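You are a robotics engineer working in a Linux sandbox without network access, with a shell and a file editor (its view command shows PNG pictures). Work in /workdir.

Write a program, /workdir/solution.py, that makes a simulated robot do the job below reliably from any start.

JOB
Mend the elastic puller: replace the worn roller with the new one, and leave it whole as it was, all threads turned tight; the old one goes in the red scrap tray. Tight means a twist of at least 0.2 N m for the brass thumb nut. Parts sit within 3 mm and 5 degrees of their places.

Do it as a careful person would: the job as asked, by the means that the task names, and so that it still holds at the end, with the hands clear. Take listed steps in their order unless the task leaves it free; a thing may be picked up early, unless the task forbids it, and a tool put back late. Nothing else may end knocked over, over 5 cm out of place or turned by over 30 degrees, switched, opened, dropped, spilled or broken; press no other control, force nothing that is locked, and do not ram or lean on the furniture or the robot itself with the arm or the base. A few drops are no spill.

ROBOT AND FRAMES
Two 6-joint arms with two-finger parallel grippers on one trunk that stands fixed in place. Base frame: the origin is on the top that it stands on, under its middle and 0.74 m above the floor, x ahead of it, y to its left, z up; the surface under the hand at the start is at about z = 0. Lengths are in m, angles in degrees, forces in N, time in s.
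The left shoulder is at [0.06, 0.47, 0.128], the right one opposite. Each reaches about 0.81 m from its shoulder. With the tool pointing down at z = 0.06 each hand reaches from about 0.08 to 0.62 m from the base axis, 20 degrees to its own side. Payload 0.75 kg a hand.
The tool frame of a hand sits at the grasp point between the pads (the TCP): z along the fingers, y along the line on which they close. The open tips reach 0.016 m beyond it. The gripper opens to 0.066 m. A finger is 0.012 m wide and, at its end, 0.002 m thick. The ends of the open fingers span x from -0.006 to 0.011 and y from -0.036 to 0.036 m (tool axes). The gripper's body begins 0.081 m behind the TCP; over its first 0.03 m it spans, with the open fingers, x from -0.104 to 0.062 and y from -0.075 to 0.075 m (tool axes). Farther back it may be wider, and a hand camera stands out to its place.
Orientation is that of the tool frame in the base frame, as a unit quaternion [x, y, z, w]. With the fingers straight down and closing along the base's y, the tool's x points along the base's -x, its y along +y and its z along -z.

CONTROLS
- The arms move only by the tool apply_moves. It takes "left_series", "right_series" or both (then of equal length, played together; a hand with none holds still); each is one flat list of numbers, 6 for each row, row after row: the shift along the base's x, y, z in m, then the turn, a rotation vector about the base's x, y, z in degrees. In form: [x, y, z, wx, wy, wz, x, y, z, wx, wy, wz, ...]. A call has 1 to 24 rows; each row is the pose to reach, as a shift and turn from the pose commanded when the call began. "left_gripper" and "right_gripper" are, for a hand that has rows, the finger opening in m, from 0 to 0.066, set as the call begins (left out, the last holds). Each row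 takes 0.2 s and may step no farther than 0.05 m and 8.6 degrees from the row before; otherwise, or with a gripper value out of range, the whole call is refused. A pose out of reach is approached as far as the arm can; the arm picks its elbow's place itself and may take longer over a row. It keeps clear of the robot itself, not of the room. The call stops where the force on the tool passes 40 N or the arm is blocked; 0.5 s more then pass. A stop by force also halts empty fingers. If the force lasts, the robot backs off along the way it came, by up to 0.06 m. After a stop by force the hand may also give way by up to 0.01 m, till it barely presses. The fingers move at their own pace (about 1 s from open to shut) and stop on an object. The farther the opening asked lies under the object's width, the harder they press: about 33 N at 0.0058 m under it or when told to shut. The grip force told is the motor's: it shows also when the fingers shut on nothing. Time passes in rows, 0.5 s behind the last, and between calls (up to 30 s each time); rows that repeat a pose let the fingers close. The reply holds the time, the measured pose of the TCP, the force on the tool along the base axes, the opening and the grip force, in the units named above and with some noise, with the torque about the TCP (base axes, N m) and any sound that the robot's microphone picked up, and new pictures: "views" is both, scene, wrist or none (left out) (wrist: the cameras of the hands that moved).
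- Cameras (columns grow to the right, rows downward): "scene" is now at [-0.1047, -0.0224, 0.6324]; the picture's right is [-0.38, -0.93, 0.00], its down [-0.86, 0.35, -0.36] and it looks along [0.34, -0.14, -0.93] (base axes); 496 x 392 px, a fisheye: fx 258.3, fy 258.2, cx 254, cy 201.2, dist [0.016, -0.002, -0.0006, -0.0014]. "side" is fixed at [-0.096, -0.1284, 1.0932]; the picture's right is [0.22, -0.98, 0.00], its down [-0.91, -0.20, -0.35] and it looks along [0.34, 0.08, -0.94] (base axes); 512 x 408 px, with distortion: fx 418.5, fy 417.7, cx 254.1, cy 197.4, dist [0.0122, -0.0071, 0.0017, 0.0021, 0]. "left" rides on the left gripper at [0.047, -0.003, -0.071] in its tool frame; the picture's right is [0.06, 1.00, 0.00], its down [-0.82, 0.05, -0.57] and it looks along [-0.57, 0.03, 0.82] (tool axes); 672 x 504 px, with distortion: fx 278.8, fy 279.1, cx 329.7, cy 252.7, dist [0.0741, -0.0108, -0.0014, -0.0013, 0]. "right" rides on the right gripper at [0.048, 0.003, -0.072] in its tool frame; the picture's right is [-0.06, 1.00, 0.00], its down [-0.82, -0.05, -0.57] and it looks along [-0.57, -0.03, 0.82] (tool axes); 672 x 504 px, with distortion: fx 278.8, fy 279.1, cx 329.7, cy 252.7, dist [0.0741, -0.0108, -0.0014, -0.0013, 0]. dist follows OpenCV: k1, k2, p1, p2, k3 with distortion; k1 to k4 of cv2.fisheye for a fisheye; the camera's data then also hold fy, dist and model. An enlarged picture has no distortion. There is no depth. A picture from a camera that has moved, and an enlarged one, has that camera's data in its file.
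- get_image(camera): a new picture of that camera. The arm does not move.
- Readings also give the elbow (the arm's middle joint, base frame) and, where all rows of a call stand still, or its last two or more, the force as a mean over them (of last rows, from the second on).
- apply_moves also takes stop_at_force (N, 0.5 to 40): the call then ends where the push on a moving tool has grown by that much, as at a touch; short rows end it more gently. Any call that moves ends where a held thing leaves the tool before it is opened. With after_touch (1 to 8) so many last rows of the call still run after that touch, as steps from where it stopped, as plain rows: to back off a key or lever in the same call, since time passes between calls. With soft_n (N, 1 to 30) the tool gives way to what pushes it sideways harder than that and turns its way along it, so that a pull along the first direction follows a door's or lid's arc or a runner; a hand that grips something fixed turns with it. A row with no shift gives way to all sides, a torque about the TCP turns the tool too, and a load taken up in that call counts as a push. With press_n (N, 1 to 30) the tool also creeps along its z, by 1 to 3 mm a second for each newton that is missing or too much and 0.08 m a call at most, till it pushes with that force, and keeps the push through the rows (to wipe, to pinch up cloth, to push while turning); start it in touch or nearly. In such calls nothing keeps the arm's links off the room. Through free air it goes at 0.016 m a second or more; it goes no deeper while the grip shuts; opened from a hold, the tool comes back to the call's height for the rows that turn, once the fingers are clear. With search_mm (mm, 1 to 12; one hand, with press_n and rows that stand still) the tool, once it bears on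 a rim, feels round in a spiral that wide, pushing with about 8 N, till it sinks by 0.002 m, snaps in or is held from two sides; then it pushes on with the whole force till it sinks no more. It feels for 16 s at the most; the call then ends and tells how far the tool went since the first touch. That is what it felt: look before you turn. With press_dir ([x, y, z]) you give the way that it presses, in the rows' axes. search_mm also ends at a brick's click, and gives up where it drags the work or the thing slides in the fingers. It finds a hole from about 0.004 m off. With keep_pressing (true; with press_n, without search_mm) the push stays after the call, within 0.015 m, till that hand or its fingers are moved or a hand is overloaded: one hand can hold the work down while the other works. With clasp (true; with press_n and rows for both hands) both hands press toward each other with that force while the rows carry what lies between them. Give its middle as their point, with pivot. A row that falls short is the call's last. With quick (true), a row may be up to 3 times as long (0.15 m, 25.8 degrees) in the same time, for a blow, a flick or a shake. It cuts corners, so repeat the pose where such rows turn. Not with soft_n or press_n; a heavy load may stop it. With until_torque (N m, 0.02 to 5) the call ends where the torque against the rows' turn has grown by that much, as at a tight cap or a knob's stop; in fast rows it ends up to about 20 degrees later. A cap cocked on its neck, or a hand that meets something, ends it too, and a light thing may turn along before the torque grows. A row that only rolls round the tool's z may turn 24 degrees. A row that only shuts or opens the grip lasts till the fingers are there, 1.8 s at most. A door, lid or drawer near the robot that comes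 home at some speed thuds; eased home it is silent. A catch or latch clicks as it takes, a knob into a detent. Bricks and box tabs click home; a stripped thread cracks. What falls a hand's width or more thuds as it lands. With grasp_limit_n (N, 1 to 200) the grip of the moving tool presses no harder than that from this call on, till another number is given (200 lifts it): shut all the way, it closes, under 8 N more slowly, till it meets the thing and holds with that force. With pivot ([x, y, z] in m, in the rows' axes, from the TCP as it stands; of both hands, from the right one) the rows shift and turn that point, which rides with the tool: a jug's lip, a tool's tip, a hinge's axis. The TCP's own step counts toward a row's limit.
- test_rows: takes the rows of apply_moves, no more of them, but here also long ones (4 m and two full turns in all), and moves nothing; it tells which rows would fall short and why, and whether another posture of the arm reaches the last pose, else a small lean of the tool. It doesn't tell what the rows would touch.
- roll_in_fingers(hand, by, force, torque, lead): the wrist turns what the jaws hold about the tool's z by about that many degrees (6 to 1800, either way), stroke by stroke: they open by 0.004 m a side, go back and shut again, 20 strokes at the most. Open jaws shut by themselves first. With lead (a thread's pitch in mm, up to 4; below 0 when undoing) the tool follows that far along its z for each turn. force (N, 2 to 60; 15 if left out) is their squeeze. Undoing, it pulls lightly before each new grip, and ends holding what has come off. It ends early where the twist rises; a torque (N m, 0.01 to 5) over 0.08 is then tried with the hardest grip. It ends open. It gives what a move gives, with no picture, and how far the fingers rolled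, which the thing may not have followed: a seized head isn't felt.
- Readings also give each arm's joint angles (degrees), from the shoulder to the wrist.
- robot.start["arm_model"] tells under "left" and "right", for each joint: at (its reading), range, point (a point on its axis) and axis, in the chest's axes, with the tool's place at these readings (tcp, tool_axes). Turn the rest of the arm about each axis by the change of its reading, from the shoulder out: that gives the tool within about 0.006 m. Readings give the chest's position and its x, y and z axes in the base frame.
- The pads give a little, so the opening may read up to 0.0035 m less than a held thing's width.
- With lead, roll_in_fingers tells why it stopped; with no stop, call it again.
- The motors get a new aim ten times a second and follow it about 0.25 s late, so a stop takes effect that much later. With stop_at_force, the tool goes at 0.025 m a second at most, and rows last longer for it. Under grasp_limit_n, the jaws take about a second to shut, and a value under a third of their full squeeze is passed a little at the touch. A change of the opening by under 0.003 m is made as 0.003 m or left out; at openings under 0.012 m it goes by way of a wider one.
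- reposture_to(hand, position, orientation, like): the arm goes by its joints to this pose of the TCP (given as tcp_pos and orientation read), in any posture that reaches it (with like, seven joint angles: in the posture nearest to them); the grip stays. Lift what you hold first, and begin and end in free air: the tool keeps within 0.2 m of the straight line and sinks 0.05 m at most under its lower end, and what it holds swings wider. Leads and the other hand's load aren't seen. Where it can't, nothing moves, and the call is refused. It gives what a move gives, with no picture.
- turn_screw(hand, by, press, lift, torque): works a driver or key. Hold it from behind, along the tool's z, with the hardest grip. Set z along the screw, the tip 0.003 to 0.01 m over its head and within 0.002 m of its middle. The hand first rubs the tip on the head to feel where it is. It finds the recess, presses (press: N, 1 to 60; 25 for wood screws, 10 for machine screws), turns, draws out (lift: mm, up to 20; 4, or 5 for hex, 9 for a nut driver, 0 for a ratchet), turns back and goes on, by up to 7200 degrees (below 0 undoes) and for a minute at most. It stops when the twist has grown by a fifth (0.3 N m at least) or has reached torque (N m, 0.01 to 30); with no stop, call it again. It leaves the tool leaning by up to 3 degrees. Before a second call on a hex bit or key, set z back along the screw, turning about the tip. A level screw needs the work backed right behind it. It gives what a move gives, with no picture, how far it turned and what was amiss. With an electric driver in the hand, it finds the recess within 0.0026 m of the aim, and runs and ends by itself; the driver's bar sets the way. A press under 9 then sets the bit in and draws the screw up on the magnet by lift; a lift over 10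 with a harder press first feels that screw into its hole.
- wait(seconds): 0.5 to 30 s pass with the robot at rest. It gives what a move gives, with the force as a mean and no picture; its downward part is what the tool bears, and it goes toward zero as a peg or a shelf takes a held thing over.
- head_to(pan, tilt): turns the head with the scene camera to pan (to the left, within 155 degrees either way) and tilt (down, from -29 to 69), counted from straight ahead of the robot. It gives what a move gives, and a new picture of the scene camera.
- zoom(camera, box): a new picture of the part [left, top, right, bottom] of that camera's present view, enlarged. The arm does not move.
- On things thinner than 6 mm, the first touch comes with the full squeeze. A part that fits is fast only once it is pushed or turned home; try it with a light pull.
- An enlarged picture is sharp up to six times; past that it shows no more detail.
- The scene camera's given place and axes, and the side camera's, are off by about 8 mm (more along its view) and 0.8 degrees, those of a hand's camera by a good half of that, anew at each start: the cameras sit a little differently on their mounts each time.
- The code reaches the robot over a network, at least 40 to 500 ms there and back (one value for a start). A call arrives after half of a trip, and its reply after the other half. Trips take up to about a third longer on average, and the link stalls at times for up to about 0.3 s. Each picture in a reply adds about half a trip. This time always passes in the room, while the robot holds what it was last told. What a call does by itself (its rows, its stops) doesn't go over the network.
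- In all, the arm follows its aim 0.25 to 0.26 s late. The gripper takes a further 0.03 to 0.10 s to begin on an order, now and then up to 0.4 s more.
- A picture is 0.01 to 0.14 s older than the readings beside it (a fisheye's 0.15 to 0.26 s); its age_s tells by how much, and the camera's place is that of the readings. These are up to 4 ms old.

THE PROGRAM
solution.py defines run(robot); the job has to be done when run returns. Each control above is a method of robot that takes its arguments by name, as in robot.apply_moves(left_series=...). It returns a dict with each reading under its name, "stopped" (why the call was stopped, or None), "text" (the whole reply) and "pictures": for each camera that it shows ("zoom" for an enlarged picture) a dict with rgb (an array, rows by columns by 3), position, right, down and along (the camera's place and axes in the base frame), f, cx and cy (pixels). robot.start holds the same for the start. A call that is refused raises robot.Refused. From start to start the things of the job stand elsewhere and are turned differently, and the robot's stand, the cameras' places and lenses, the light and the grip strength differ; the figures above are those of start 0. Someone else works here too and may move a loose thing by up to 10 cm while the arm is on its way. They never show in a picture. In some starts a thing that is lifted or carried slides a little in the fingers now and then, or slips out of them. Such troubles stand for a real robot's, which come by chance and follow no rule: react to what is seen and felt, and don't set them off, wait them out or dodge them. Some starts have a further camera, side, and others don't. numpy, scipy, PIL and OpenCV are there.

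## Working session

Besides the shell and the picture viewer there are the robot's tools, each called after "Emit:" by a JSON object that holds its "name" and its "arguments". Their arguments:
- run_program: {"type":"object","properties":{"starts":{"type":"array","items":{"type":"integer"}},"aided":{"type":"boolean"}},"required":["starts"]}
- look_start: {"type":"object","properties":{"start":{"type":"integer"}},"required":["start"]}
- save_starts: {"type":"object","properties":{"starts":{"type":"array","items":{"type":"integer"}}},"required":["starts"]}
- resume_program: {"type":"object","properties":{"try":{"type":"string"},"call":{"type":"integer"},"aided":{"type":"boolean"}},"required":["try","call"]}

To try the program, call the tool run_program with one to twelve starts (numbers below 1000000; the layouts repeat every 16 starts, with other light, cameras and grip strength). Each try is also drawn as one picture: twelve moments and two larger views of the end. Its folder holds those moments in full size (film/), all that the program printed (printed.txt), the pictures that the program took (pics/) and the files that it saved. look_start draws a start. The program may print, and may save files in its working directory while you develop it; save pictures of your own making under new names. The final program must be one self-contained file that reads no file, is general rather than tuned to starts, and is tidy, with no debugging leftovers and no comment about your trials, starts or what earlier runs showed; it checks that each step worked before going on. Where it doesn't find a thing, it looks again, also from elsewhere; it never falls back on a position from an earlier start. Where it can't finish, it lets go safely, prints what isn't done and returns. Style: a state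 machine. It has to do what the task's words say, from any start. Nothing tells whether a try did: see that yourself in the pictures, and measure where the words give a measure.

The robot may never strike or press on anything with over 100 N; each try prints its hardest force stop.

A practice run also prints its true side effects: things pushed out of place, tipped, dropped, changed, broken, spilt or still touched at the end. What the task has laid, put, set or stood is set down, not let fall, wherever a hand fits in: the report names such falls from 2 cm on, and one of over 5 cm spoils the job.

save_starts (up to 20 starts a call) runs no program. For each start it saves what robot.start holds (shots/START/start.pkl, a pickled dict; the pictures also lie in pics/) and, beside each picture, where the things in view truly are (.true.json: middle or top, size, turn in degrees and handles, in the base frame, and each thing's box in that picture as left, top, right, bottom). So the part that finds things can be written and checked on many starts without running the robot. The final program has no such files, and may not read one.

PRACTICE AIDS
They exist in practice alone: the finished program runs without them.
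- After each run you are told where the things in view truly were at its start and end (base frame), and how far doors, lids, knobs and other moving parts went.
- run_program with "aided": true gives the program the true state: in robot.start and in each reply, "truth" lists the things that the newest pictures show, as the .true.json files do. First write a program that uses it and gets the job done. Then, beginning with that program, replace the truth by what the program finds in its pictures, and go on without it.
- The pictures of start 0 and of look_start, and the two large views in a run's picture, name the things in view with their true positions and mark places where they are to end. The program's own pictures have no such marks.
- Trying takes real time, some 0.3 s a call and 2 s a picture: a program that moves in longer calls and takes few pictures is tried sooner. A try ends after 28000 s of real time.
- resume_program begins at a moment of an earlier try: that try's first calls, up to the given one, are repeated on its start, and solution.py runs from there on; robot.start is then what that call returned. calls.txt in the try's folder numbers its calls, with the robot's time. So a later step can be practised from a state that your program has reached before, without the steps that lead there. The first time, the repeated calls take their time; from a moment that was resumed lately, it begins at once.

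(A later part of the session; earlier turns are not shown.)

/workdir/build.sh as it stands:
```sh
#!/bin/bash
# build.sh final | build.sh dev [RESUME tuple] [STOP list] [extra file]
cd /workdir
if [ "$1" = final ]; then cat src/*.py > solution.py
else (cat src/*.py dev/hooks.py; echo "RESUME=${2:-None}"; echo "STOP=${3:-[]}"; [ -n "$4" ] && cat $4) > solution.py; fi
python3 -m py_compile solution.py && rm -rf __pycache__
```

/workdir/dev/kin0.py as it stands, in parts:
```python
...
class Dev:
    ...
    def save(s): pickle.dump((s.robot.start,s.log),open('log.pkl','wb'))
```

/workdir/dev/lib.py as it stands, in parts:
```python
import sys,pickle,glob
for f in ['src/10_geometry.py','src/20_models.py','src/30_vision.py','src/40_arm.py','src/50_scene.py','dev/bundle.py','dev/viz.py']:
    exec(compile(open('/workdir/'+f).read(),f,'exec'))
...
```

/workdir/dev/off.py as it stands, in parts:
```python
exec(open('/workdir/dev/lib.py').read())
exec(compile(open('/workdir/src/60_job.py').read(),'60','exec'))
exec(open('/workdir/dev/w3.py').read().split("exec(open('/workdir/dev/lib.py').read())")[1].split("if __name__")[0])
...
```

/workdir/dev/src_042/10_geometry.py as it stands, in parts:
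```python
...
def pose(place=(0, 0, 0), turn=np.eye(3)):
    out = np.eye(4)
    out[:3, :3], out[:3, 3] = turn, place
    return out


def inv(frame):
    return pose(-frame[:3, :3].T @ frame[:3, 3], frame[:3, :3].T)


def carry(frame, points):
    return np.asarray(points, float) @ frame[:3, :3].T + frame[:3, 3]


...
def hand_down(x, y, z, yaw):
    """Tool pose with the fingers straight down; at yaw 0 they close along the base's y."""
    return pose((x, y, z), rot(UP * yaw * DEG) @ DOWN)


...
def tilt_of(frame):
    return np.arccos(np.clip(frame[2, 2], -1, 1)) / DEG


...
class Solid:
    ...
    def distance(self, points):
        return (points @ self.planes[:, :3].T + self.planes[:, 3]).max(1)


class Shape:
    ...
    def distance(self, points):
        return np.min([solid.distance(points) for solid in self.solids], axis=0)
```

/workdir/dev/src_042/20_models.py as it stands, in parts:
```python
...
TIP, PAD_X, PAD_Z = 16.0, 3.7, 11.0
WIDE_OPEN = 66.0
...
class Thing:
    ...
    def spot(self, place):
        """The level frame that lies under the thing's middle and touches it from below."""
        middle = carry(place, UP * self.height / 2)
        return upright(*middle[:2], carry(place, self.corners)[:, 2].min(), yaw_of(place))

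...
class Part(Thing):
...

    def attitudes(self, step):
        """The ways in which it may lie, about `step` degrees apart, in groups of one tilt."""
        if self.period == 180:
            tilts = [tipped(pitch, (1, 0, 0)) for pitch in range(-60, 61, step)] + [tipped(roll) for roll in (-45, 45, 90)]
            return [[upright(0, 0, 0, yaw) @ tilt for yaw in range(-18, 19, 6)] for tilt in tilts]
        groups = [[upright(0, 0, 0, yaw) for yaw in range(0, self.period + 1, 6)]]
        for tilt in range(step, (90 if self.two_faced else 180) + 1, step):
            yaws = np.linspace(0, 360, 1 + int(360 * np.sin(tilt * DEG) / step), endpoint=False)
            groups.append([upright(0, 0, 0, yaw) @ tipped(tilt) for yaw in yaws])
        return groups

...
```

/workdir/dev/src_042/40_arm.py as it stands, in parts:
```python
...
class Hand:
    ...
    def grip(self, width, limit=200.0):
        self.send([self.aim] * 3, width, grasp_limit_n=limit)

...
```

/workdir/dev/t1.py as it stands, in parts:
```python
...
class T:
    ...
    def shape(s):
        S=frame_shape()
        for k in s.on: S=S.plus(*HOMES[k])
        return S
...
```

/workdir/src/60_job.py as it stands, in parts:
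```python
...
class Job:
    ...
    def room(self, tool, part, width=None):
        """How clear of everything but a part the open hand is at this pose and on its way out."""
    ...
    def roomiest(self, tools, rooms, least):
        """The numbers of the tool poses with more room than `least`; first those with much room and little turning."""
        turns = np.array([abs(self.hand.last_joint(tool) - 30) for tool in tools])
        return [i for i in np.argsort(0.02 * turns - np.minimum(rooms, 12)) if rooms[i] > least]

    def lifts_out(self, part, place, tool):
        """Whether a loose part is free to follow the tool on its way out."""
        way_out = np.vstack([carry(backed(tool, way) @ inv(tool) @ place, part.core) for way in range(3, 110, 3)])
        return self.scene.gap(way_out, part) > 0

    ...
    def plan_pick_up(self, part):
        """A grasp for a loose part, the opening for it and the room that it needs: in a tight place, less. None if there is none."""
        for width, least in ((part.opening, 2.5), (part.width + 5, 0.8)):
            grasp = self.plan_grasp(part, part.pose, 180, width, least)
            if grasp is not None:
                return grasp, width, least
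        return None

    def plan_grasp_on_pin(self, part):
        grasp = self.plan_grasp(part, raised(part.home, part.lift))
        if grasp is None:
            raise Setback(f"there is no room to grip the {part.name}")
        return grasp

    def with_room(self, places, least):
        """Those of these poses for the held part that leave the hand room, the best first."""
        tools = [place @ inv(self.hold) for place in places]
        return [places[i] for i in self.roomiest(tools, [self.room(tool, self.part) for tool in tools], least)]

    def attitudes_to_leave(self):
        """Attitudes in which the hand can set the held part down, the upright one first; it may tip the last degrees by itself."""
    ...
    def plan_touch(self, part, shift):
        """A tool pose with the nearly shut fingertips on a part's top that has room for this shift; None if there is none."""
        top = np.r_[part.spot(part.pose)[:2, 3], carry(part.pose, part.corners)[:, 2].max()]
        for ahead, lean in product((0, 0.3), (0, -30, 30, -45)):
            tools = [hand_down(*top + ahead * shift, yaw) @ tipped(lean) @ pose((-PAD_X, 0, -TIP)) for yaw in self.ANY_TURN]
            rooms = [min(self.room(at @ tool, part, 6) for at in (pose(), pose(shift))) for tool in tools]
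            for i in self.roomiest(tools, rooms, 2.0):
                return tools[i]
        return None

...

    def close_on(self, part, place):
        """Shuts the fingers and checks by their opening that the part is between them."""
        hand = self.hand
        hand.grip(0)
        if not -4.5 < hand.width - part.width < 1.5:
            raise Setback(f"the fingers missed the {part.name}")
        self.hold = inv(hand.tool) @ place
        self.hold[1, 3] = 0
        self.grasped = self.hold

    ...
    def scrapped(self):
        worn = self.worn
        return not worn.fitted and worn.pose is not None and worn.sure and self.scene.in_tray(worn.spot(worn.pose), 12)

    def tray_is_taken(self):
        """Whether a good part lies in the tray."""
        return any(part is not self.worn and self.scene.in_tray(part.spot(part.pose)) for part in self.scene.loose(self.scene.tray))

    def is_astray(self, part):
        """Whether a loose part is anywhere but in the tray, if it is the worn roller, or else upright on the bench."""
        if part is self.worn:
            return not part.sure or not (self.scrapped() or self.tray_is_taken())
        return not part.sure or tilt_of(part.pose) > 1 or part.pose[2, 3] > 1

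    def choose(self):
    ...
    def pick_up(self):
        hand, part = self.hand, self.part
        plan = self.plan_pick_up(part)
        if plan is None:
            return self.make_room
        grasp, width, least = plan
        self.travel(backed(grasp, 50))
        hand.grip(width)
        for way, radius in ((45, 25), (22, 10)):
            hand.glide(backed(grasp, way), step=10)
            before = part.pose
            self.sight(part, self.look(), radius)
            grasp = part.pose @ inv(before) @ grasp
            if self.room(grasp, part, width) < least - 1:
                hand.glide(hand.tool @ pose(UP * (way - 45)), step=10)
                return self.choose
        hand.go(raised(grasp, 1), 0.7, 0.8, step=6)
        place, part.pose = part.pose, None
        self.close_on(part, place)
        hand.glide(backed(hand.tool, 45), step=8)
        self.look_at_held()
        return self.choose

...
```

```bash
cd /workdir/runs/042_start217; grep -n "CHAOS" log.txt; grep -n "heard\|: the\|examined" log.txt | cut -c1-190 | head -30; cd ../042_start222;  grep -n "CHAOS" log.txt; grep -n "heard\|: the\|examined\|scrap tray 0\|scrap tray 1\| drag " log.txt | cut -c1-150 | head -70
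```

```text
72:* CHAOS drop right thumb nut set_down [-11.5  -62.38 179.48]
329:* CHAOS drop left thumb nut put_on [ -3.33  14.02 181.84]
26:  examined new roller (array([-73.97, 137.58,   0.  ]), 'tilt 0 yaw 76')
31:  !call 52 apply_moves ['heard: pop'] None
73:  !call 173 apply_moves ['heard: thud'] None
95:  * examined right thumb nut (array([  17.88, -213.13,    0.  ]), 'tilt 60 yaw -24')
117:  examined right thumb nut (array([-105.29, -103.83,    0.  ]), 'tilt 0 yaw 141')
223:pick_up: the flange is not where it was
244:  examined flange (array([-233.99,  118.43,    0.  ]), 'tilt 0 yaw 2')
330:  !call 731 apply_moves ['heard: thud, thud'] None
331:  !call 732 apply_moves ['heard: thud, thud, thud, thud'] None
361:  * examined left thumb nut False
366:  * examined left thumb nut False
371:  * examined left thumb nut False
372:examine: the left thumb nut is not where it seemed to be
400:  * examined left thumb nut False
401:examine: the left thumb nut is not where it seemed to be
424:survey: the left thumb nut was not found
454:  * examined left thumb nut False
455:examine: the left thumb nut is not where it seemed to be
483:  * examined left thumb nut False
484:examine: the left thumb nut is not where it seemed to be
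512:  * examined left thumb nut False
513:examine: the left thumb nut is not where it seemed to be
541:  * examined left thumb nut False
546:  * examined left thumb nut False
547:examine: the left thumb nut is not where it seemed to be
575:  * examined left thumb nut False
576:examine: the left thumb nut is not where it seemed to be
605:  * examined left thumb nut False
610:  * examined left thumb nut False
615:  * examined left thumb nut False
38:* CHAOS drop hand wheel set_down [-56.59   0.74 181.78]
128:* CHAOS drop right thumb nut set_down [-40.3   -9.33 182.22]
245:* CHAOS drop bridge set_down [ -4.29 -42.32 182.16]
26:  examined new roller (array([ -50.55, -113.8 ,    0.  ]), 'tilt 0 yaw 125')
32:  !call 53 apply_moves ['heard: pop'] None
61:  * examined hand wheel (array([-150.12,  107.59,    0.  ]), 'tilt 180 yaw -171')
82:  * examined hand wheel (array([ -30.11, -183.9 ,    0.  ]), 'tilt 90 yaw 179')
103:  examined hand wheel (array([-123.3 ,   17.92,    0.  ]), 'tilt 0 yaw -0')
150:  * examined right thumb nut (array([-125.71,  -60.3 ,    0.  ]), 'tilt 89 yaw -145')
183:  * examined right thumb nut (array([-97.92,  65.6 ,   0.  ]), 'tilt 87 yaw -147')
204:  examined right thumb nut (array([-181.7 ,    5.49,    0.  ]), 'tilt 0 yaw 11')
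277:  * examined bridge (array([-109.27,  -37.79,    0.  ]), 'tilt 29 yaw -101')
323:  locate scrap tray 1.00 n79 [-209.97 -109.54    0.  ] d [0.16 0.57 0.  ] yaw 34.8
326:  locate scrap tray 1.00 n64 [-209.92 -109.46    0.  ] d [0.05 0.07 0.  ] yaw 34.7
418:  turn_home 0.00 drag 0.14 j6 159 [  0.16 -53.91 139.45] F[-0.2  0.2 -0.3] T0.16 w24.6 g33
420:  turn_home 0.37 drag 0.14 j6 -91 [  0.45 -54.   138.66] F[-0.1 -1.7  0.2] T0.51 w23.9 g33
451:  turn_home 0.00 drag 0.14 j6 150 [ -0.09  53.45 139.56] F[2.7 3.5 1.2] T0.12 w24.6 g33
453:  turn_home 0.38 drag 0.14 j6 -67 [ -0.32  54.86 139.  ] F[ 0.9 -0.2 -0.2] T0.52 w23.7 g33
483:  !call 1055 apply_moves ['heard: snap'] None
496:  locate scrap tray 0.99 n111 [-209.93 -108.88    0.  ] d [-0.01  0.58  0.  ] yaw 34.7
```

```bash
cd /workdir/runs/042_start214; python3 -c "
from PIL import Image
ims=[Image.open(f'v{n}.png') for n in (303,309,311,314)]
m=Image.new('RGB',(1344,1008))
for i,im in enumerate(ims): m.paste(im,(672*(i%2),504*(i//2)))
m.resize((1100,825)).save('/tmp/m.png')"; cd ../042_start222; grep -n "found" log.txt | cut -c1-120; sed -n 277,325p log.txt | grep -v "^  look" | cut -c1-150
```

```text
21:  found [('scrap tray', array([-167.,  -92.,    0.]), 18, 'tilt 0', False, 0), ('new roller', array([ -51., -114.,   
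56:  found [('scrap tray', array([-166.,  -92.,    0.]), 18, 'tilt 0', False, 0), ('hand wheel', array([-151.,  108.,   
145:  found [('scrap tray', array([-196., -106.,    0.]), 25, 'tilt 0', False, 0), ('hand wheel', array([-123.,   18.,  
272:  found [('scrap tray', array([-210., -110.,    0.]), 35, 'tilt 0', False, 0), ('hand wheel', array([-123.,   18.,  
  * examined bridge (array([-109.27,  -37.79,    0.  ]), 'tilt 29 yaw -101')
== 533 choose bridge t=1194 real 1497
== 533 pick_up bridge t=1194 real 1497
  locate bridge 0.94 n170 [-106.41  -37.99   33.5 ] d [ 0.44 -0.16  0.  ] yaw -100.9
  locate bridge 0.97 n175 [-106.29  -37.8    33.5 ] d [0.11 0.19 0.  ] yaw -101.0
  grip [-111.96  -37.21   52.35] F[-0.1  4.2  0.4] T0.00 w25.4 g33
  held 0.99 [ 4.73 -0.41 19.05] vs grasp [ 0.41 -0.27  0.09  0.47  0.01  0.26] w25.4 n 144/144 lean 0.8 
== 546 choose bridge t=1224 real 1521
== 546 set_down bridge t=1224 real 1521
  held 1.00 [ 4.94 -0.4  18.94] vs grasp [ 0.4  -0.48  0.2   0.6   0.03  0.28] w25.4 n 143/143 lean 0.6 
  held 1.00 [ 4.81 -0.4  19.07] vs grasp [ 0.4  -0.36  0.07  0.41  0.01  0.3 ] w25.4 n 145/143 lean 0.8 
  slide True miss [0.87 0.59 0.76] F[-0.6 -1.8  2.9] T0.02 w25.4 g33
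  locate bridge 1.00 n177 [ -23.29 -172.98    0.  ] d [0.71 1.02 0.  ] yaw -90.0
== 557 choose bridge t=1242 real 1543
== 557 take_off flange t=1242 real 1543
  grip [  1.98   0.88 109.4 ] F[-1.7 -2.2 -1.7] T0.01 w44.5 g33
  slide True miss [ 0.68  0.96 -0.12] F[2.8 3.6 0.3] T-0.02 w44.5 g33
  held 0.89 [ 2.03 -0.42 17.42] vs grasp [ 0.25 -0.34 -0.01 -0.2   0.22 -0.  ] w44.5 n 88/89 lean 0.1 
== 573 choose flange t=1268 real 1568
== 573 set_down flange t=1268 real 1568
  held 0.89 [ 2.04 -0.48 17.41] vs grasp [ 0.27 -0.4   0.01 -0.29  0.17 -0.  ] w44.5 n 87/87 lean 0.1 
  held 0.96 [ 2.02 -0.33 17.4 ] vs grasp [ 0.21 -0.25  0.02 -0.1   0.25  0.  ] w44.5 n 96/95 lean 0.1 
  slide True miss [0.33 1.25 0.95] F[ 1.1  1.1 -0.6] T-0.01 w44.5 g33
  locate flange 0.90 n106 [-155.72   78.7     0.  ] d [0.28 0.7  0.  ] yaw -0.0
== 584 choose flange t=1285 real 1589
== 584 take_off worn roller t=1285 real 1589
  grip [ 1.88  0.16 94.09] F[1.  0.1 0.5] T0.03 w38.4 g33
  slide True miss [ 0.06  0.85 -1.65] F[ 0.8  2.  -0.3] T-0.13 w38.4 g33
  held 0.98 [ 2.39 -0.36 27.87] vs grasp [-0.43 -0.36  0.22  0.03  0.99  0.14] w38.4 n 180/181 lean 1.1 
== 606 choose worn roller t=1321 real 1622
== 606 set_down worn roller t=1321 real 1622
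  held 0.87 [ 2.4 -0.3 27.9] vs grasp [-0.44 -0.3   0.19  0.21  1.02  0.32] w38.4 n 158/164 lean 1.2 
  locate scrap tray 1.00 n79 [-209.97 -109.54    0.  ] d [0.16 0.57 0.  ] yaw 34.8
  held 0.88 [ 2.44 -0.38 27.81] vs grasp [-0.49 -0.38  0.28  0.03  1.02  0.06] w38.4 n 160/161 lean 1.2 
```

View /tmp/m.png

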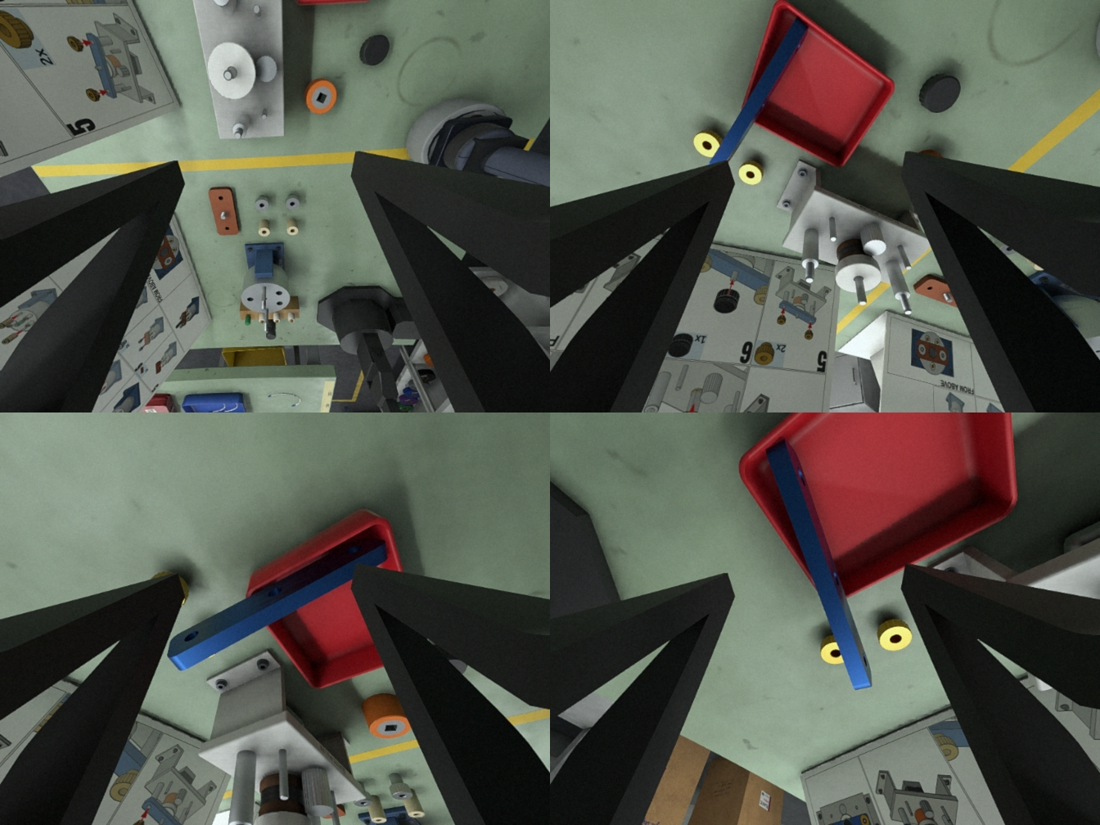

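```bash
cd /workdir; cat src/10_geometry.py | sed -n 1,198p | grep -n "def \|class " ; sed -n '/^class Solid/,/^class Shape/p' src/10_geometry.py; sed -n '/def holds/,/^$/p;/def grip/,/^$/p' src/40_arm.py; sed -n '/def cylinder/,/^$/p' src/10_geometry.py; cat dev/loops.py
```

```text
18:def rot(vector):
22:def rotvec(matrix):
26:def pose(place=(0, 0, 0), turn=np.eye(3)):
32:def inv(frame):
36:def carry(frame, points):
40:def upright(x, y, z=0.0, yaw=0.0):
44:def hand_down(x, y, z, yaw):
49:def yaw_of(frame):
53:def tilt_of(frame):
57:def lean_of(tool):
62:def tipped(angle, axis=(0, 1, 0)):
66:def wrap(angle, period=360.0):
70:def raised(frame, height):
74:def at_height(frame, z):
78:def backed(tool, way):
84:def moved(frame, motion):
89:def motion_to(frame, other):
94:def spread(shift, turn):
99:class Solid:
102:    def __init__(self, corners):
106:    def hides(self, eye, points, margin):
115:    def distance(self, points):
119:class Shape:
126:    def __init__(self, plain=False, marks=(), enough=0.6):
130:    def line(self, a, b, step=2.0):
137:    def ring(self, radius, z, x=0.0, y=0.0):
143:    def cylinder(self, radius, low, high, x=0.0, y=0.0, edges=("top", "foot", "sides")):
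155:    def rectangle(self, xs, ys, z, corner=1.5, step=2.0):
162:    def box(self, xs, ys, zs):
166:    def plus(self, other, at):
175:    def outline(self, eye):
189:    def hides(self, eye, points, margin):
195:    def distance(self, points):
class Solid:
    """A convex lump that hides what lies behind it."""

    def __init__(self, corners):
        self.corners = np.asarray(corners, float)
        self.planes = np.unique(ConvexHull(self.corners).equations.round(5), axis=0)

    def hides(self, eye, points, margin):
        start = points @ self.planes[:, :3].T + self.planes[:, 3] - margin
        rate = (eye - points) @ self.planes[:, :3].T
        rate[np.abs(rate) < 1e-9] = 1e-9
        at = -start / rate
        enter = np.where(rate < 0, at, 0).max(1).clip(0)
        leave = np.where(rate > 0, at, 1).min(1).clip(None, 1)
        return enter < leave

    def distance(self, points):
        return (points @ self.planes[:, :3].T + self.planes[:, 3]).max(1)


class Shape:
    def holds(self):
        return self.width > 5 and self.reply["right_finger_force"] > 5

    def grip(self, width, limit=200.0):
        self.send([self.aim] * 3, width, grasp_limit_n=limit)

    def cylinder(self, radius, low, high, x=0.0, y=0.0, edges=("top", "foot", "sides")):
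        angle = np.linspace(0, 2 * np.pi, 24, endpoint=False)
        self.solids.append(Solid([(x + radius * np.cos(a), y + radius * np.sin(a), z)
                                  for a in angle for z in (low, high)]))
        if "top" in edges:
            self.ring(radius, high, x, y)
        if "foot" in edges:
            self.ring(radius, low, x, y)
        if "sides" in edges:
            self.barrels.append((x, y, radius, low, high))
        return self

exec(open('/workdir/dev/surveys.py').read())
import sys,copy as _c
def checkpoints():
    seen={}
    for f in sorted(glob.glob('/workdir/runs/0[2-4][0-9]*/log.txt'),reverse=True):
        run=f.split('/')[-2];lay=int(run.split('start')[1])%16
        for l in open(f):
            if l.startswith('==') and 'pick_up new roller' in l and lay not in seen:
                n=int(l.split()[1])
                try: j=job(run,n)
                except Exception: continue
                if not j.worn.fitted and all(p.pose is not None for p in j.scene.parts): seen[lay]=(run,n)
    return seen
def follow(j,part):
    trace=[]
    for _ in range(9):
        j.part,j.hold=part,None
        if not j.plan_looks(part): trace.append('NOLOOK')
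        plan=j.plan_pick_up(part)
        if plan is None:
            try: t,s,d=j.plan_drag(part)
            except Setback: return trace+['NODRAG']
            part.pose=pose(0.8*s)@part.pose;j.drags=0;trace.append('drag');continue
        j.hold=inv(plan[0])@part.pose;j.hold[1,3]=0;part.pose=None
        trace.append('grip%d'%round(180-tilt_of(j.hold)))
        if part is j.worn: 
            if tilt_of(j.hold)>160: return trace+['ok']
        elif j.sits_well():
            if part in j.nuts or j.with_room(spun(part.home,j.keyed.get(part,j.ANY_TURN)),1.0): return trace+['ok']
            if part is j.bridge and j.with_room(spun(part.home,[180]),1.0): return trace+['ok180']
        tray=j.scene.tray.pose
        try: part.pose=j.scene.settled(part,j.plan_setting_down())
        except Setback: j.scene.tray.pose=tray;return trace+['NOSPOT']
        trace.append('down(%d,%d)'%tuple(part.pose[:2,3]))
    return trace+['LOOP']
def trial(run,n,k,rng,lying=False):
    j=job(run,n);upgrade(j);s=j.scene;s.built={}
    j.order=[j.new,j.flange,j.bridge,*j.nuts,j.wheel];j.keyed={j.new:(0,90,180,270),j.bridge:(0,)}
    s.bare|=within(carry(inv(j.new.pose),s.grid),j.new.half+25)
    for p in j.order[:k]: p.fitted=p.fast=True;p.pose=None
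    part=j.order[k];old=part.pose;part.pose=None
    for _ in range(200):
        a=rng.uniform(0,2*np.pi);r=rng.uniform(40,100)
        spot=upright(old[0,3]+r*np.cos(a),old[1,3]+r*np.sin(a),0,rng.uniform(-180,180) if part is not j.bridge else yaw_of(old)+rng.uniform(-30,30))
        foot=within(carry(inv(spot),s.grid),part.half+GAP)
        if (s.bare&~s.footprints(0))[foot].all(): break
    else: return None
    att=np.eye(4)
    if lying: att=tipped(180) if part is j.flange or part is j.bridge else tipped(90) if part is j.new else tipped(rng.choice([62,180,90]) if part in j.nuts else rng.choice([90,180]))
    part.pose=s.settled(part,part.stood(att,spot));part.left_at=old;s.tell_apart([part]);s.raise_heights()
    b=carry(inv(j.hand.calibration.base()),spot[:3,3])
    return part.name,b[:2].round().tolist(),round(tilt_of(part.pose)),follow(j,part)
GAP=6
if __name__=='__main__':
    half,reps,lying=int(sys.argv[1]),int(sys.argv[2]),len(sys.argv)>3;cs=checkpoints();total=0
    for lay,(run,n) in sorted(cs.items()):
        if lay%2!=half: continue
        for k in range(6):
            for r in range(reps):
                out=trial(run,n,k,np.random.default_rng([lay,k,r,7]),lying)
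                if out: total+=1
                if out and (lying or out[3]!=['grip0','ok']): print(lay,k,r,*out,flush=True)
    print('total',total,sorted(cs))
```

```bash
cd /workdir; python3 - <<'E'
import re
p='src/60_job.py';s=open(p).read()
def rep(a,b):
    global s
    assert s.count(a)==1,(s.count(a),a);s=s.replace(a,b)
rep('''                return grasp, width, least
        return None

''','''                return grasp, width, least
        return self.plan_pinch(part) if part is not self.bridge and abs(part.pose[2, 2]) > 0.99 else None

    def plan_pinch(self, part, least=0.8):
        """The same with only the tips of the fingers round the top of a round part that lies flat."""
        corners = carry(part.pose, part.corners)
        tips = corners[:, 2].max() - 7
        width = np.ptp(corners[corners[:, 2] > tips, 0]) + 5
        tools = [hand_down(*part.pose[:2, 3], tips, yaw) @ pose((-PAD_X, 0, -TIP)) for yaw in self.ANY_TURN]
        for i in self.roomiest(tools, [self.room(tool, part, width) for tool in tools], least):
            if self.lifts_out(part, part.pose, tools[i]):
                return tools[i], width, least
        return None

''')
rep('''        top = np.r_[part.spot(part.pose)[:2, 3], carry(part.pose, part.corners)[:, 2].max()]
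        for ahead''','''        top = part.top_of(part.pose)
        for ahead''')
rep('''    def close_on(self, part, place):
        """Shuts the fingers and checks by their opening that the part is between them."""
        hand = self.hand
        hand.grip(0)
        if not -4.5 < hand.width - part.width < 1.5:''','''    def close_on(self, part, place, widest=WIDE_OPEN):
        """Shuts the fingers and checks by their opening that the part is between them."""
        hand = self.hand
        hand.grip(0)
        if not -4.5 < hand.width - min(part.width, widest) < 1.5:''')
rep('''        place, part.pose = part.pose, None
        self.close_on(part, place)
''','''        place, part.pose = part.pose, None
        self.close_on(part, place, width - 5)
''')
rep('''        """Whether a loose part is anywhere but in the tray, if it is the worn roller, or else upright on the bench."""
        if part is self.worn:
            return not part.sure or not (self.scrapped() or self.tray_is_taken())
        return not part.sure or tilt_of(part.pose) > 1 or part.pose[2, 3] > 1
''','''        """Whether a loose part has yet to be set down: the worn roller in the tray, any other upright on the bench."""
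        if not part.sure:
            return True
        if part is not self.worn:
            return tilt_of(part.pose) > 1 or part.pose[2, 3] > 1
        has_fallen = part.spot(part.left_at)[2, 3] > 15
        return not self.tray_is_taken() and (not self.scrapped() or has_fallen and self.plan_pick_up(part) is not None)
''')
open(p,'w').write(s)
p='src/20_models.py';s=open(p).read()
rep('''    def attitudes(self, step):''','''    def top_of(self, place):
        """Where fingertips that come down over its middle touch it."""
        middle, highest = self.spot(place)[:2, 3], carry(place, self.corners)[:, 2].max()
        points = np.array(list(product((-4, 0, 4), (-4, 0, 4), np.arange(highest, 0, -0.5)))) + [*middle, 0]
        return np.r_[middle, points[self.shape.distance(carry(inv(place), points)) < 0.2, 2].max(initial=0)]

    def attitudes(self, step):''')
open(p,'w').write(s)
E
head -16 src/10_geometry.py; grep -n "left_at" src/*.py | cut -c1-150; grep -n "CHAOS\|^==" runs/042_start216/log.txt | grep -n -A14 "CHAOS drop worn" | cut -c1-120
```

```text
from copy import copy
from itertools import combinations, product

import cv2
import numpy as np
from scipy.spatial import ConvexHull, cKDTree
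from scipy.spatial.transform import Rotation

# ---------------------------------------------------------------- geometry
# Lengths are in mm, poses are 4x4 matrices, small motions are [shift, rotation vector].

DEG = np.pi / 180
DOWN = np.diag([-1.0, 1.0, -1.0])
UP = np.array([0.0, 0.0, 1.0])
norm = np.linalg.norm

src/20_models.py:121:        self.pose, self.sure, self.other_poses, self.left_at = None, False, [], np.eye(4)
src/50_scene.py:312:            return norm((thing.left_at - other.pose)[:3, 3])
src/50_scene.py:318:            if thing.period == 180 and abs(wrap(yaw_of(thing.pose) - yaw_of(thing.left_at))) > 90:
src/60_job.py:527:        has_fallen = part.spot(part.left_at)[2, 3] > 15
src/60_job.py:602:        part.pose = part.left_at = self.scene.settled(part, place)
src/60_job.py:783:            part.left_at = part.left_at if self.hold is None else hand.tool @ self.hold
49:210:* CHAOS drop worn roller set_down [-117.2  -102.35  184.54]
50-213:== 472 recover worn roller t=1014 real 1123
51-219:== 481 choose worn roller t=1032 real 1139
52-220:== 481 survey worn roller t=1032 real 1139
53-229:== 498 choose worn roller t=1071 real 1237
54-230:== 498 examine worn roller t=1071 real 1237
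55-236:== 509 choose worn roller t=1112 real 1279
56-237:== 509 pick_up new roller t=1112 real 1279
57-245:== 521 choose new roller t=1139 real 1304
58-246:== 521 put_on new roller t=1139 real 1304
59-266:== 560 choose new roller t=1210 real 1374
60-267:== 560 pick_up flange t=1210 real 1374
61-275:== 570 choose flange t=1229 real 1390
62-276:== 570 put_on flange t=1229 real 1390
63-286:== 592 choose flange t=1268 real 1428
```

```bash
cd /workdir; printf 'def patch(j): j.state=j.choose\n' > dev/tochoose.py; ./build.sh dev "[('042_start214',314),('042_start215',663),('042_start216',509)]" "['put_on','screw_on']" dev/tochoose.py; tail -3 solution.py
```

```text
RESUME=[('042_start214',314),('042_start215',663),('042_start216',509)]
STOP=['put_on','screw_on']
def patch(j): j.state=j.choose
```

Emit:
{"name": "resume_program", "arguments": {"try": "042_start214", "call": 314}}

```text
start 214: the program ran to its end; ended at 1140 s after 232 calls; force stops 0; side effects: ep roller is still touched; picture: runs/043_start214/film.png
truly, at the start (base frame, m): new roller middle [0.191, -0.069, 0.013], turned 155.0 degrees; side flange middle [0.295, -0.11, 0.098], turned -90.0 degrees; bearing bridge middle [0.295, -0.11, 0.111], turned -90.0 degrees; brass thumb nut middle [0.295, -0.056, 0.125], turned -90.0 degrees; brass thumb nut middle [0.295, -0.164, 0.125], turned -90.0 degrees; hand wheel middle [0.295, -0.11, 0.128], turned -90.0 degrees; worn roller middle [0.295, -0.11, 0.079], turned -90.0 degrees; red scrap tray top [0.191, -0.21, 0.004], turned -89.0 degrees; cartridge heater middle [0.308, 0.425, 0.03], turned -90.0 degrees; cartridge heater middle [0.272, 0.425, 0.03], turned -90.0 degrees; cartridge heater middle [0.236, 0.425, 0.03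], turned -90.0 degrees; cup die leaflet middle [0.554, 0.285, 0.133], turned -90.0 degrees; elastic puller leaflet middle [0.524, -0.253, 0.133], turned -79.0 degrees; scrap tray middle [0.191, -0.21, 0.015], turned -89.0 degrees; ceramic spacer middle [0.285, 0.16, 0.014], turned -90.0 degrees; ceramic spacer middle [0.23, 0.16, 0.014], turned -90.0 degrees
truly, at the end (base frame, m): new roller middle [0.192, -0.069, 0.055], turned 155.0 degrees; side flange middle [0.079, -0.198, 0.006], turned -59.0 degrees; bearing bridge middle [0.271, -0.356, 0.005], turned -180.0 degrees; brass thumb nut middle [0.272, -0.295, 0.009], turned -42.0 degrees; brass thumb nut middle [0.284, -0.247, 0.009], turned -132.0 degrees; hand wheel middle [0.128, -0.114, 0.009], turned -105.0 degrees; worn roller middle [0.193, -0.224, 0.017], turned -92.0 degrees; red scrap tray top [0.191, -0.224, 0.004], turned -93.0 degrees; scrap tray middle [0.191, -0.224, 0.015], turned -93.0 degrees; steel thumb nut middle [0.23, 0.1, 0.012], turned -90.0 degrees; steel thumb nut middle [0.285, 0.1, 0.012], turned -90.0 degrees; ceramic spacer middle [0.23, 0.16, 0.014], turned -90.0 degrees; ceramic spacer middle [0.285, 0.16, 0.014], turned -90.0 degrees; insulating plate middle [0.36, 0.125, 0.011], turned -90.0 degrees; cartridge heater middle [0.308, 0.425, 0.03], turned -90.0 degrees; cartridge heater middle [0.272, 0.425, 0.03], turned -90.0 degrees
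```

```bash
cd /workdir; tail -3 solution.py; grep -v "^  look\|^  go\|^  push\|choose\|make_room\|  held\|  slide" runs/043_start214/log.txt | cut -c1-150 | head -50
```

```text
RESUME=[('042_start214',314),('042_start215',663),('042_start216',509)]
STOP=['put_on','screw_on']
def patch(j): j.state=j.choose
== 314 pick_up bridge t=630 real 0
== 314 drag bridge t=630 real 0
  locate scrap tray 0.91 n85 [-114.96 -105.75    0.  ] d [-0.06  0.09  0.  ] yaw 87.7
== 326 examine bridge t=658 real 17
  locate scrap tray 0.92 n86 [-114.76 -105.66    0.  ] d [0.2  0.09 0.  ] yaw 87.7
  * examined bridge (array([ -91.41, -150.81,    4.  ]), 'tilt 86 yaw -105')
== 336 pick_up bridge t=679 real 36
== 336 drag bridge t=679 real 37
  locate scrap tray 0.92 n89 [-114.93 -105.8     0.  ] d [-0.17 -0.14  0.  ] yaw 87.7
== 347 examine bridge t=711 real 54
  locate scrap tray 0.93 n89 [-115.06 -105.76    0.  ] d [-0.13  0.05  0.  ] yaw 87.7
  * examined bridge (array([ -90.86, -150.58,    4.  ]), 'tilt 86 yaw 76')
== 357 pick_up bridge t=730 real 73
== 357 drag bridge t=730 real 73
  locate scrap tray 0.85 n90 [-109.23 -113.76    0.  ] d [ 5.83 -8.01  0.  ] yaw 87.6
== 367 examine bridge t=761 real 91
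  locate scrap tray 0.89 n94 [-109.16 -113.84    0.  ] d [ 0.07 -0.08  0.  ] yaw 87.6
  * examined bridge (array([ -85.79, -158.31,    4.  ]), 'tilt 85 yaw 72')
== 377 pick_up bridge t=779 real 108
== 377 drag bridge t=779 real 108
  locate scrap tray 0.89 n89 [-109.12 -113.92    0.  ] d [ 0.04 -0.07  0.  ] yaw 87.5
== 386 examine bridge t=807 real 125
  locate scrap tray 0.88 n88 [-109.15 -114.04    0.  ] d [-0.03 -0.12  0.  ] yaw 87.6
  * examined bridge (array([ -87.22, -158.03,    4.  ]), 'tilt 85 yaw 72')
== 396 pick_up bridge t=825 real 143
== 396 drag bridge t=825 real 144
  locate scrap tray 0.85 n85 [-109.21 -113.88    0.  ] d [-0.06  0.16  0.  ] yaw 87.5
== 405 examine bridge t=855 real 159
  locate scrap tray 0.88 n88 [-109.21 -113.83    0.  ] d [-0.    0.05  0.  ] yaw 87.5
  * examined bridge (array([ -86.88, -157.95,    4.  ]), 'tilt 85 yaw 72')
== 415 pick_up bridge t=873 real 178
== 415 drag bridge t=873 real 178
  locate scrap tray 0.86 n108 [-104.   -119.58    0.  ] d [ 5.21 -5.75  0.  ] yaw 88.7
== 426 examine bridge t=907 real 198
  locate scrap tray 0.83 n86 [-104.02 -119.59    0.  ] d [-0.02 -0.    0.  ] yaw 88.6
  * examined bridge (array([ -81.9 , -167.01,    4.  ]), 'tilt 66 yaw 69')
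== 436 pick_up bridge t=925 real 219
== 436 drag bridge t=925 real 219
  locate scrap tray 0.86 n77 [-104.23 -117.96    0.  ] d [-0.2   1.62  0.  ] yaw 88.5
== 445 examine bridge t=955 real 238
  locate scrap tray 0.80 n72 [-104.21 -118.      0.  ] d [ 0.02 -0.03  0.  ] yaw 88.4
  * examined bridge (array([ -97.88, -130.74,    4.  ]), 'tilt 14 yaw 27')
== 455 pick_up bridge t=973 real 257
  locate bridge 0.99 n163 [ -97.76 -131.83   20.49] d [0.08 0.12 0.  ] yaw 27.0
  locate bridge 1.00 n163 [ -97.75 -132.02   20.49] d [ 0.01 -0.18  0.  ] yaw 27.0
  grip [ -99.52 -123.84   37.7 ] F[ 0.4 -0.8 -0.1] T0.07 w25.6 g33
== 466 set_down bridge t=999 real 276
  locate bridge 1.00 n164 [ -23.87 -246.09    0.  ] d [ 0.13 -0.09  0.  ] yaw -89.9
== 477 take_off flange t=1018 real 297
  grip [  2.83   1.17 109.37] F[ 2.4  2.2 -0.5] T0.07 w44.5 g34
```

Emit:
{"name": "resume_program", "arguments": {"try": "042_start215", "call": 663}}

```text
start 215: the program ran to its end; ended at 2485 s after 296 calls; force stops 0; side effects: ep roller is still touched; picture: runs/044_start215/film.png
truly, at the start (base frame, m): new roller middle [0.145, -0.023, 0.013], turned -51.0 degrees; side flange middle [0.295, -0.11, 0.098], turned -90.0 degrees; bearing bridge middle [0.295, -0.11, 0.111], turned -90.0 degrees; brass thumb nut middle [0.295, -0.056, 0.125], turned -90.0 degrees; brass thumb nut middle [0.295, -0.164, 0.125], turned -90.0 degrees; hand wheel middle [0.295, -0.11, 0.128], turned -90.0 degrees; worn roller middle [0.295, -0.11, 0.079], turned -90.0 degrees; red scrap tray top [0.141, -0.189, 0.004], turned -103.0 degrees; elastic puller leaflet middle [0.526, -0.296, 0.133], turned -92.0 degrees; cartridge heater middle [0.308, 0.425, 0.03], turned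 -90.0 degrees; cartridge heater middle [0.272, 0.425, 0.03], turned -90.0 degrees; cartridge heater middle [0.236, 0.425, 0.03], turned -90.0 degrees; cup die leaflet middle [0.554, 0.285, 0.133], turned -90.0 degrees; scrap tray middle [0.141, -0.189, 0.015], turned -103.0 degrees; ceramic spacer middle [0.285, 0.16, 0.014], turned -90.0 degrees; ceramic spacer middle [0.23, 0.16, 0.014], turned -90.0 degrees
truly, at the end (base frame, m): new roller middle [0.146, -0.024, 0.056], turned -50.0 degrees; side flange middle [0.055, -0.114, 0.006], turned -149.0 degrees; bearing bridge middle [0.271, -0.296, 0.005], turned -180.0 degrees; brass thumb nut middle [0.188, -0.093, 0.009], turned -84.0 degrees; brass thumb nut middle [0.225, -0.241, 0.009], turned 72.0 degrees; hand wheel middle [0.126, -0.089, 0.009], turned 66.0 degrees; worn roller middle [0.137, -0.195, 0.017], turned -71.0 degrees; red scrap tray top [0.137, -0.196, 0.004], turned -100.0 degrees; steel thumb nut middle [0.23, 0.1, 0.012], turned -90.0 degrees; scrap tray middle [0.137, -0.196, 0.015], turned -100.0 degrees; steel thumb nut middle [0.285, 0.1, 0.012], turned -90.0 degrees; ceramic spacer middle [0.23, 0.16, 0.014], turned -90.0 degrees; ceramic spacer middle [0.285, 0.16, 0.014], turned -90.0 degrees; cartridge heater middle [0.308, 0.425, 0.03], turned -90.0 degrees; insulating plate middle [0.36, 0.125, 0.011], turned -90.0 degrees; cartridge heater middle [0.272, 0.425, 0.03], turned -90.0 degrees
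```

```bash
cd /workdir; grep -v "^  look\|^  go\|^  push\|choose\|make_room\|  slide" runs/044_start215/log.txt | cut -c1-150 | head -34
```

```text
== 663 pick_up left thumb nut t=1726 real 0
  locate left thumb nut 0.95 n158 [-192.32 -107.81   22.  ] d [ 0.14 -0.05  0.  ] yaw -1.7
  locate left thumb nut 0.87 n132 [-192.49 -107.5    22.  ] d [-0.17  0.31  0.  ] yaw -1.7
  grip [-188.67 -107.18   32.22] F[0.9 3.  0.3] T0.00 w14.5 g33
  held 0.79 [ 3.27 -0.01  9.9 ] vs grasp [-0.57  0.03 -0.32  0.03  0.17 -0.  ] w14.5 n 101/87 lean 179.8 
== 677 set_down left thumb nut t=1760 real 30
  !call 679 apply_moves ['heard: thud', 'stopped in row 22 (right hand): the held thing left the tool; the commanded pose is now the measured one'] st
set_down: a move was stopped: stopped in row 22 (right hand): the held thing left the tool; the commanded pose is now the measured one
== 679 recover left thumb nut t=1772 real 46
  shake 0.0 [-109.94   17.92  167.37] F[-0.8 -0.4 -1.1] T-0.02 w37.0 g0
  lift left thumb nut None
  lift left thumb nut None
== 689 survey left thumb nut t=1796 real 65
  found [('scrap tray', array([-157.,  -83.,    0.]), 78, 'tilt 0', False, 0), ('hand wheel', array([-170.,   21.,   -1.]), 0, 'tilt 4', False, 3), ('
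== 721 examine hand wheel t=1902 real 348
  examined hand wheel (array([-170.  ,   20.49,    0.  ]), 'tilt 0 yaw -0')
== 729 examine left thumb nut t=1958 real 390
  locate scrap tray 0.96 n107 [-157.91  -82.8     0.  ] d [-1.1   0.19  0.  ] yaw 78.4
  * examined left thumb nut (array([-184.16,   -3.52,    0.  ]), 'tilt 180 yaw -2')
== 739 pick_up left thumb nut t=1990 real 427
  locate left thumb nut 0.86 n130 [-184.05   -3.5    18.  ] d [0.11 0.02 0.  ] yaw -1.6
  locate left thumb nut 0.82 n117 [-183.7    -3.79   18.  ] d [ 0.35 -0.29  0.  ] yaw -1.5
  grip [-183.13   -2.92   21.58] F[1.  0.5 0.7] T0.07 w24.8 g33
  held 0.78 [ 0.61 -0.13  3.6 ] vs grasp [-0.12  1.22  0.05  0.14 -0.12 -0.  ] w24.8 n 121/124 lean 164.9 
== 752 set_down left thumb nut t=2027 real 457
  held 0.91 [1.24 0.04 2.43] vs grasp [ 0.04  0.31 -0.91 -0.37 -0.08  0.  ] w24.8 n 141/139 lean 165.4 
  held 0.96 [ 0.92 -0.03  2.85] vs grasp [-0.03  0.73 -0.59 -0.45 -0.05  0.  ] w24.8 n 149/148 lean 165.5 
== 763 examine left thumb nut t=2056 real 492
  * examined left thumb nut (array([-108.51,   18.72,    0.  ]), 'tilt 180 yaw -88')
== 770 pick_up left thumb nut t=2076 real 513
  locate left thumb nut 0.86 n165 [-108.75   18.49   18.  ] d [-0.24 -0.24  0.  ] yaw -88.4
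  locate left thumb nut 0.78 n149 [-108.61   18.33   18.  ] d [ 0.14 -0.16  0.  ] yaw -88.3
  grip [-113.92   18.14   20.35] F[-0.6  2.4  0.1] T-0.13 w24.8 g33
  held 0.77 [-3.09 -0.14  5.97] vs grasp [-0.15  1.09 -0.31  0.13 -0.11  0.03] w24.8 n 121/122 lean 134.8 
```

Emit:
{"name": "resume_program", "arguments": {"try": "042_start216", "call": 509}}

```text
start 216: the program ran to its end; ended at 1180 s after 33 calls; force stops 0; side effects: ep roller is still touched; ep worn was dropped, not set down; picture: runs/045_start216/film.png
truly, at the start (base frame, m): new roller middle [0.17, -0.001, 0.013], turned -72.0 degrees; side flange middle [0.345, -0.11, 0.098], turned -90.0 degrees; bearing bridge middle [0.345, -0.11, 0.111], turned -90.0 degrees; brass thumb nut middle [0.345, -0.056, 0.125], turned -90.0 degrees; brass thumb nut middle [0.345, -0.164, 0.125], turned -90.0 degrees; hand wheel middle [0.345, -0.11, 0.128], turned -90.0 degrees; worn roller middle [0.345, -0.11, 0.079], turned -90.0 degrees; red scrap tray top [0.196, -0.232, 0.004], turned -169.0 degrees; cartridge heater middle [0.358, 0.425, 0.03], turned -90.0 degrees; cartridge heater middle [0.322, 0.425, 0.03], turned -90.0 degrees; cartridge heater middle [0.286, 0.425, 0.03], turned -90.0 degrees; scrap tray middle [0.196, -0.232, 0.015], turned -169.0 degrees; elastic puller leaflet middle [0.538, -0.189, 0.133], turned -78.0 degrees; cup die leaflet middle [0.604, 0.285, 0.133], turned -90.0 degrees; ceramic spacer middle [0.335, 0.16, 0.014], turned -90.0 degrees; ceramic spacer middle [0.28, 0.16, 0.014], turned -90.0 degrees
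truly, at the end (base frame, m): new roller middle [0.171, -0.003, 0.056], turned -72.0 degrees; side flange middle [0.117, -0.069, 0.006], turned -75.0 degrees; bearing bridge middle [0.321, -0.321, 0.005], turned -180.0 degrees; brass thumb nut middle [0.165, -0.116, 0.009], turned -26.0 degrees; brass thumb nut middle [0.322, -0.26, 0.009], turned -26.0 degrees; hand wheel middle [0.237, -0.079, 0.009], turned -121.0 degrees; worn roller middle [0.201, -0.236, 0.017], turned -7.0 degrees; red scrap tray top [0.201, -0.236, 0.004], turned -172.0 degrees; steel thumb nut middle [0.28, 0.1, 0.012], turned -90.0 degrees; steel thumb nut middle [0.335, 0.1, 0.012], turned -90.0 degrees; ceramic spacer middle [0.28, 0.16, 0.014], turned -90.0 degrees; ceramic spacer middle [0.335, 0.16, 0.014], turned -90.0 degrees; scrap tray middle [0.201, -0.236, 0.015], turned -172.0 degrees; cartridge heater middle [0.358, 0.425, 0.03], turned -90.0 degrees; cartridge heater middle [0.322, 0.425, 0.03], turned -90.0 degrees; cartridge heater middle [0.286, 0.425, 0.03], turned -90.0 degrees
```

```bash
cd /workdir; grep -v "^  look\|^  go\|^  push" runs/045_start216/log.txt | cut -c1-150 | head -24; grep -v "^  look\|^  go\|^  push\|choose\|make_room\|  slide\|  held\|  locate" runs/044_start215/log.txt | cut -c1-130 | sed -n 22,60p
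```

```text
== 509 choose new roller t=1112 real 0
== 509 pick_up worn roller t=1112 real 3
  locate worn roller 0.85 n162 [-115.53 -107.38    4.  ] d [-0.4  -0.19  0.  ] yaw 58.1
  locate worn roller 0.85 n162 [-115.52 -107.33    4.  ] d [0.01 0.05 0.  ] yaw 57.2
  grip [-113.2  -105.97   40.24] F[-0.6 -0.3  0.1] T-0.09 w38.5 g33
  held 0.86 [ 3.2   0.07 36.01] vs grasp [-0.53  0.32  0.23  0.57  0.78 -1.13] w38.5 n 151/154 lean 0.8 
== 519 choose worn roller t=1138 real 27
== 519 set_down worn roller t=1138 real 27
  held 0.84 [ 3.24 -0.07 35.89] vs grasp [-0.62  0.2   0.36  0.3   0.81 -1.41] w38.5 n 147/150 lean 0.7 
  locate scrap tray 1.00 n78 [-144.74 -127.26    0.  ] d [ 0.21 -0.43  0.  ] yaw 8.4
  held 0.91 [ 3.25 -0.18 35.99] vs grasp [-0.68  0.11  0.25  0.18  1.05 -1.23] w38.5 n 159/161 lean 0.9 
  locate scrap tray 0.99 n68 [-144.48 -127.05    0.  ] d [0.26 0.21 0.  ] yaw 8.4
  slide True miss [0.45 0.78 1.38] F[0.9 0.1 0.2] T0.07 w38.5 g33
  locate worn roller 0.91 n172 [-143.99 -126.79    4.  ] d [0.49 0.26 0.  ] yaw 81.6
== 531 choose worn roller t=1159 real 47
== 531 pick_up new roller t=1159 real 47
  locate new roller 0.88 n194 [-175.27  109.92    0.  ] d [0.11 0.63 0.  ] yaw 17.1
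  locate new roller 0.93 n206 [-175.37  109.83    0.  ] d [-0.1  -0.09  0.  ] yaw 18.6
  grip [-174.08  109.84   28.59] F[-1.1 -7.6 -0.3] T0.10 w38.5 g32
  held 0.91 [ 1.21  0.14 28.89] vs grasp [-0.78 -0.59 -0.3  -0.2   0.01 -0.3 ] w38.5 n 184/189 lean 0.6 
== 542 choose new roller t=1179 real 63
== 542 put_on new roller t=1179 real 63
== END 542 setbacks 2
  grip [-113.92   18.14   20.35] F[-0.6  2.4  0.1] T-0.13 w24.8 g33
== 782 set_down left thumb nut t=2107 real 535
set_down: the left thumb nut was not seen in the fingers
== 788 recover left thumb nut t=2122 real 554
  shake 0.0 [  -0.85 -174.15  171.2 ] F[1.7 0.2 0.2] T-0.04 w24.4 g33
== 803 set_down left thumb nut t=2154 real 587
set_down: the left thumb nut was not seen in the fingers
== 808 recover left thumb nut t=2166 real 603
  shake 0.0 [  -0.56 -174.54  171.89] F[ 0.9  0.5 -1.1] T0.00 w24.4 g33
== 823 set_down left thumb nut t=2197 real 636
  * SLID
== 832 examine left thumb nut t=2218 real 660
  * examined left thumb nut (array([ -24.65, -176.67,    0.  ]), 'tilt 59 yaw -175')
== 839 pick_up left thumb nut t=2238 real 686
  grip [ -32.14 -176.68   23.95] F[-1.7  1.5  0. ] T-0.08 w24.8 g33
== 851 set_down left thumb nut t=2273 real 715
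== 863 take_off bridge t=2299 real 744
  grip [  0.25   2.9  124.13] F[1.5 1.2 1.2] T0.07 w25.7 g33
== 877 set_down bridge t=2326 real 770
== 887 take_off flange t=2346 real 794
  grip [  2.26   0.86 109.68] F[-1.4 -2.8 -0.9] T0.00 w44.6 g32
== 904 set_down flange t=2378 real 823
== 915 take_off worn roller t=2399 real 847
  grip [ 2.86  0.16 94.27] F[-0.2 -1.5 -0.4] T-0.02 w38.6 g33
== 937 set_down worn roller t=2443 real 883
== 948 pick_up new roller t=2463 real 905
  grip [-148.72   87.61   28.98] F[-1.7 -4.6 -0.1] T0.00 w38.6 g33
== 959 put_on new roller t=2484 real 924
== END 959 setbacks 7
```

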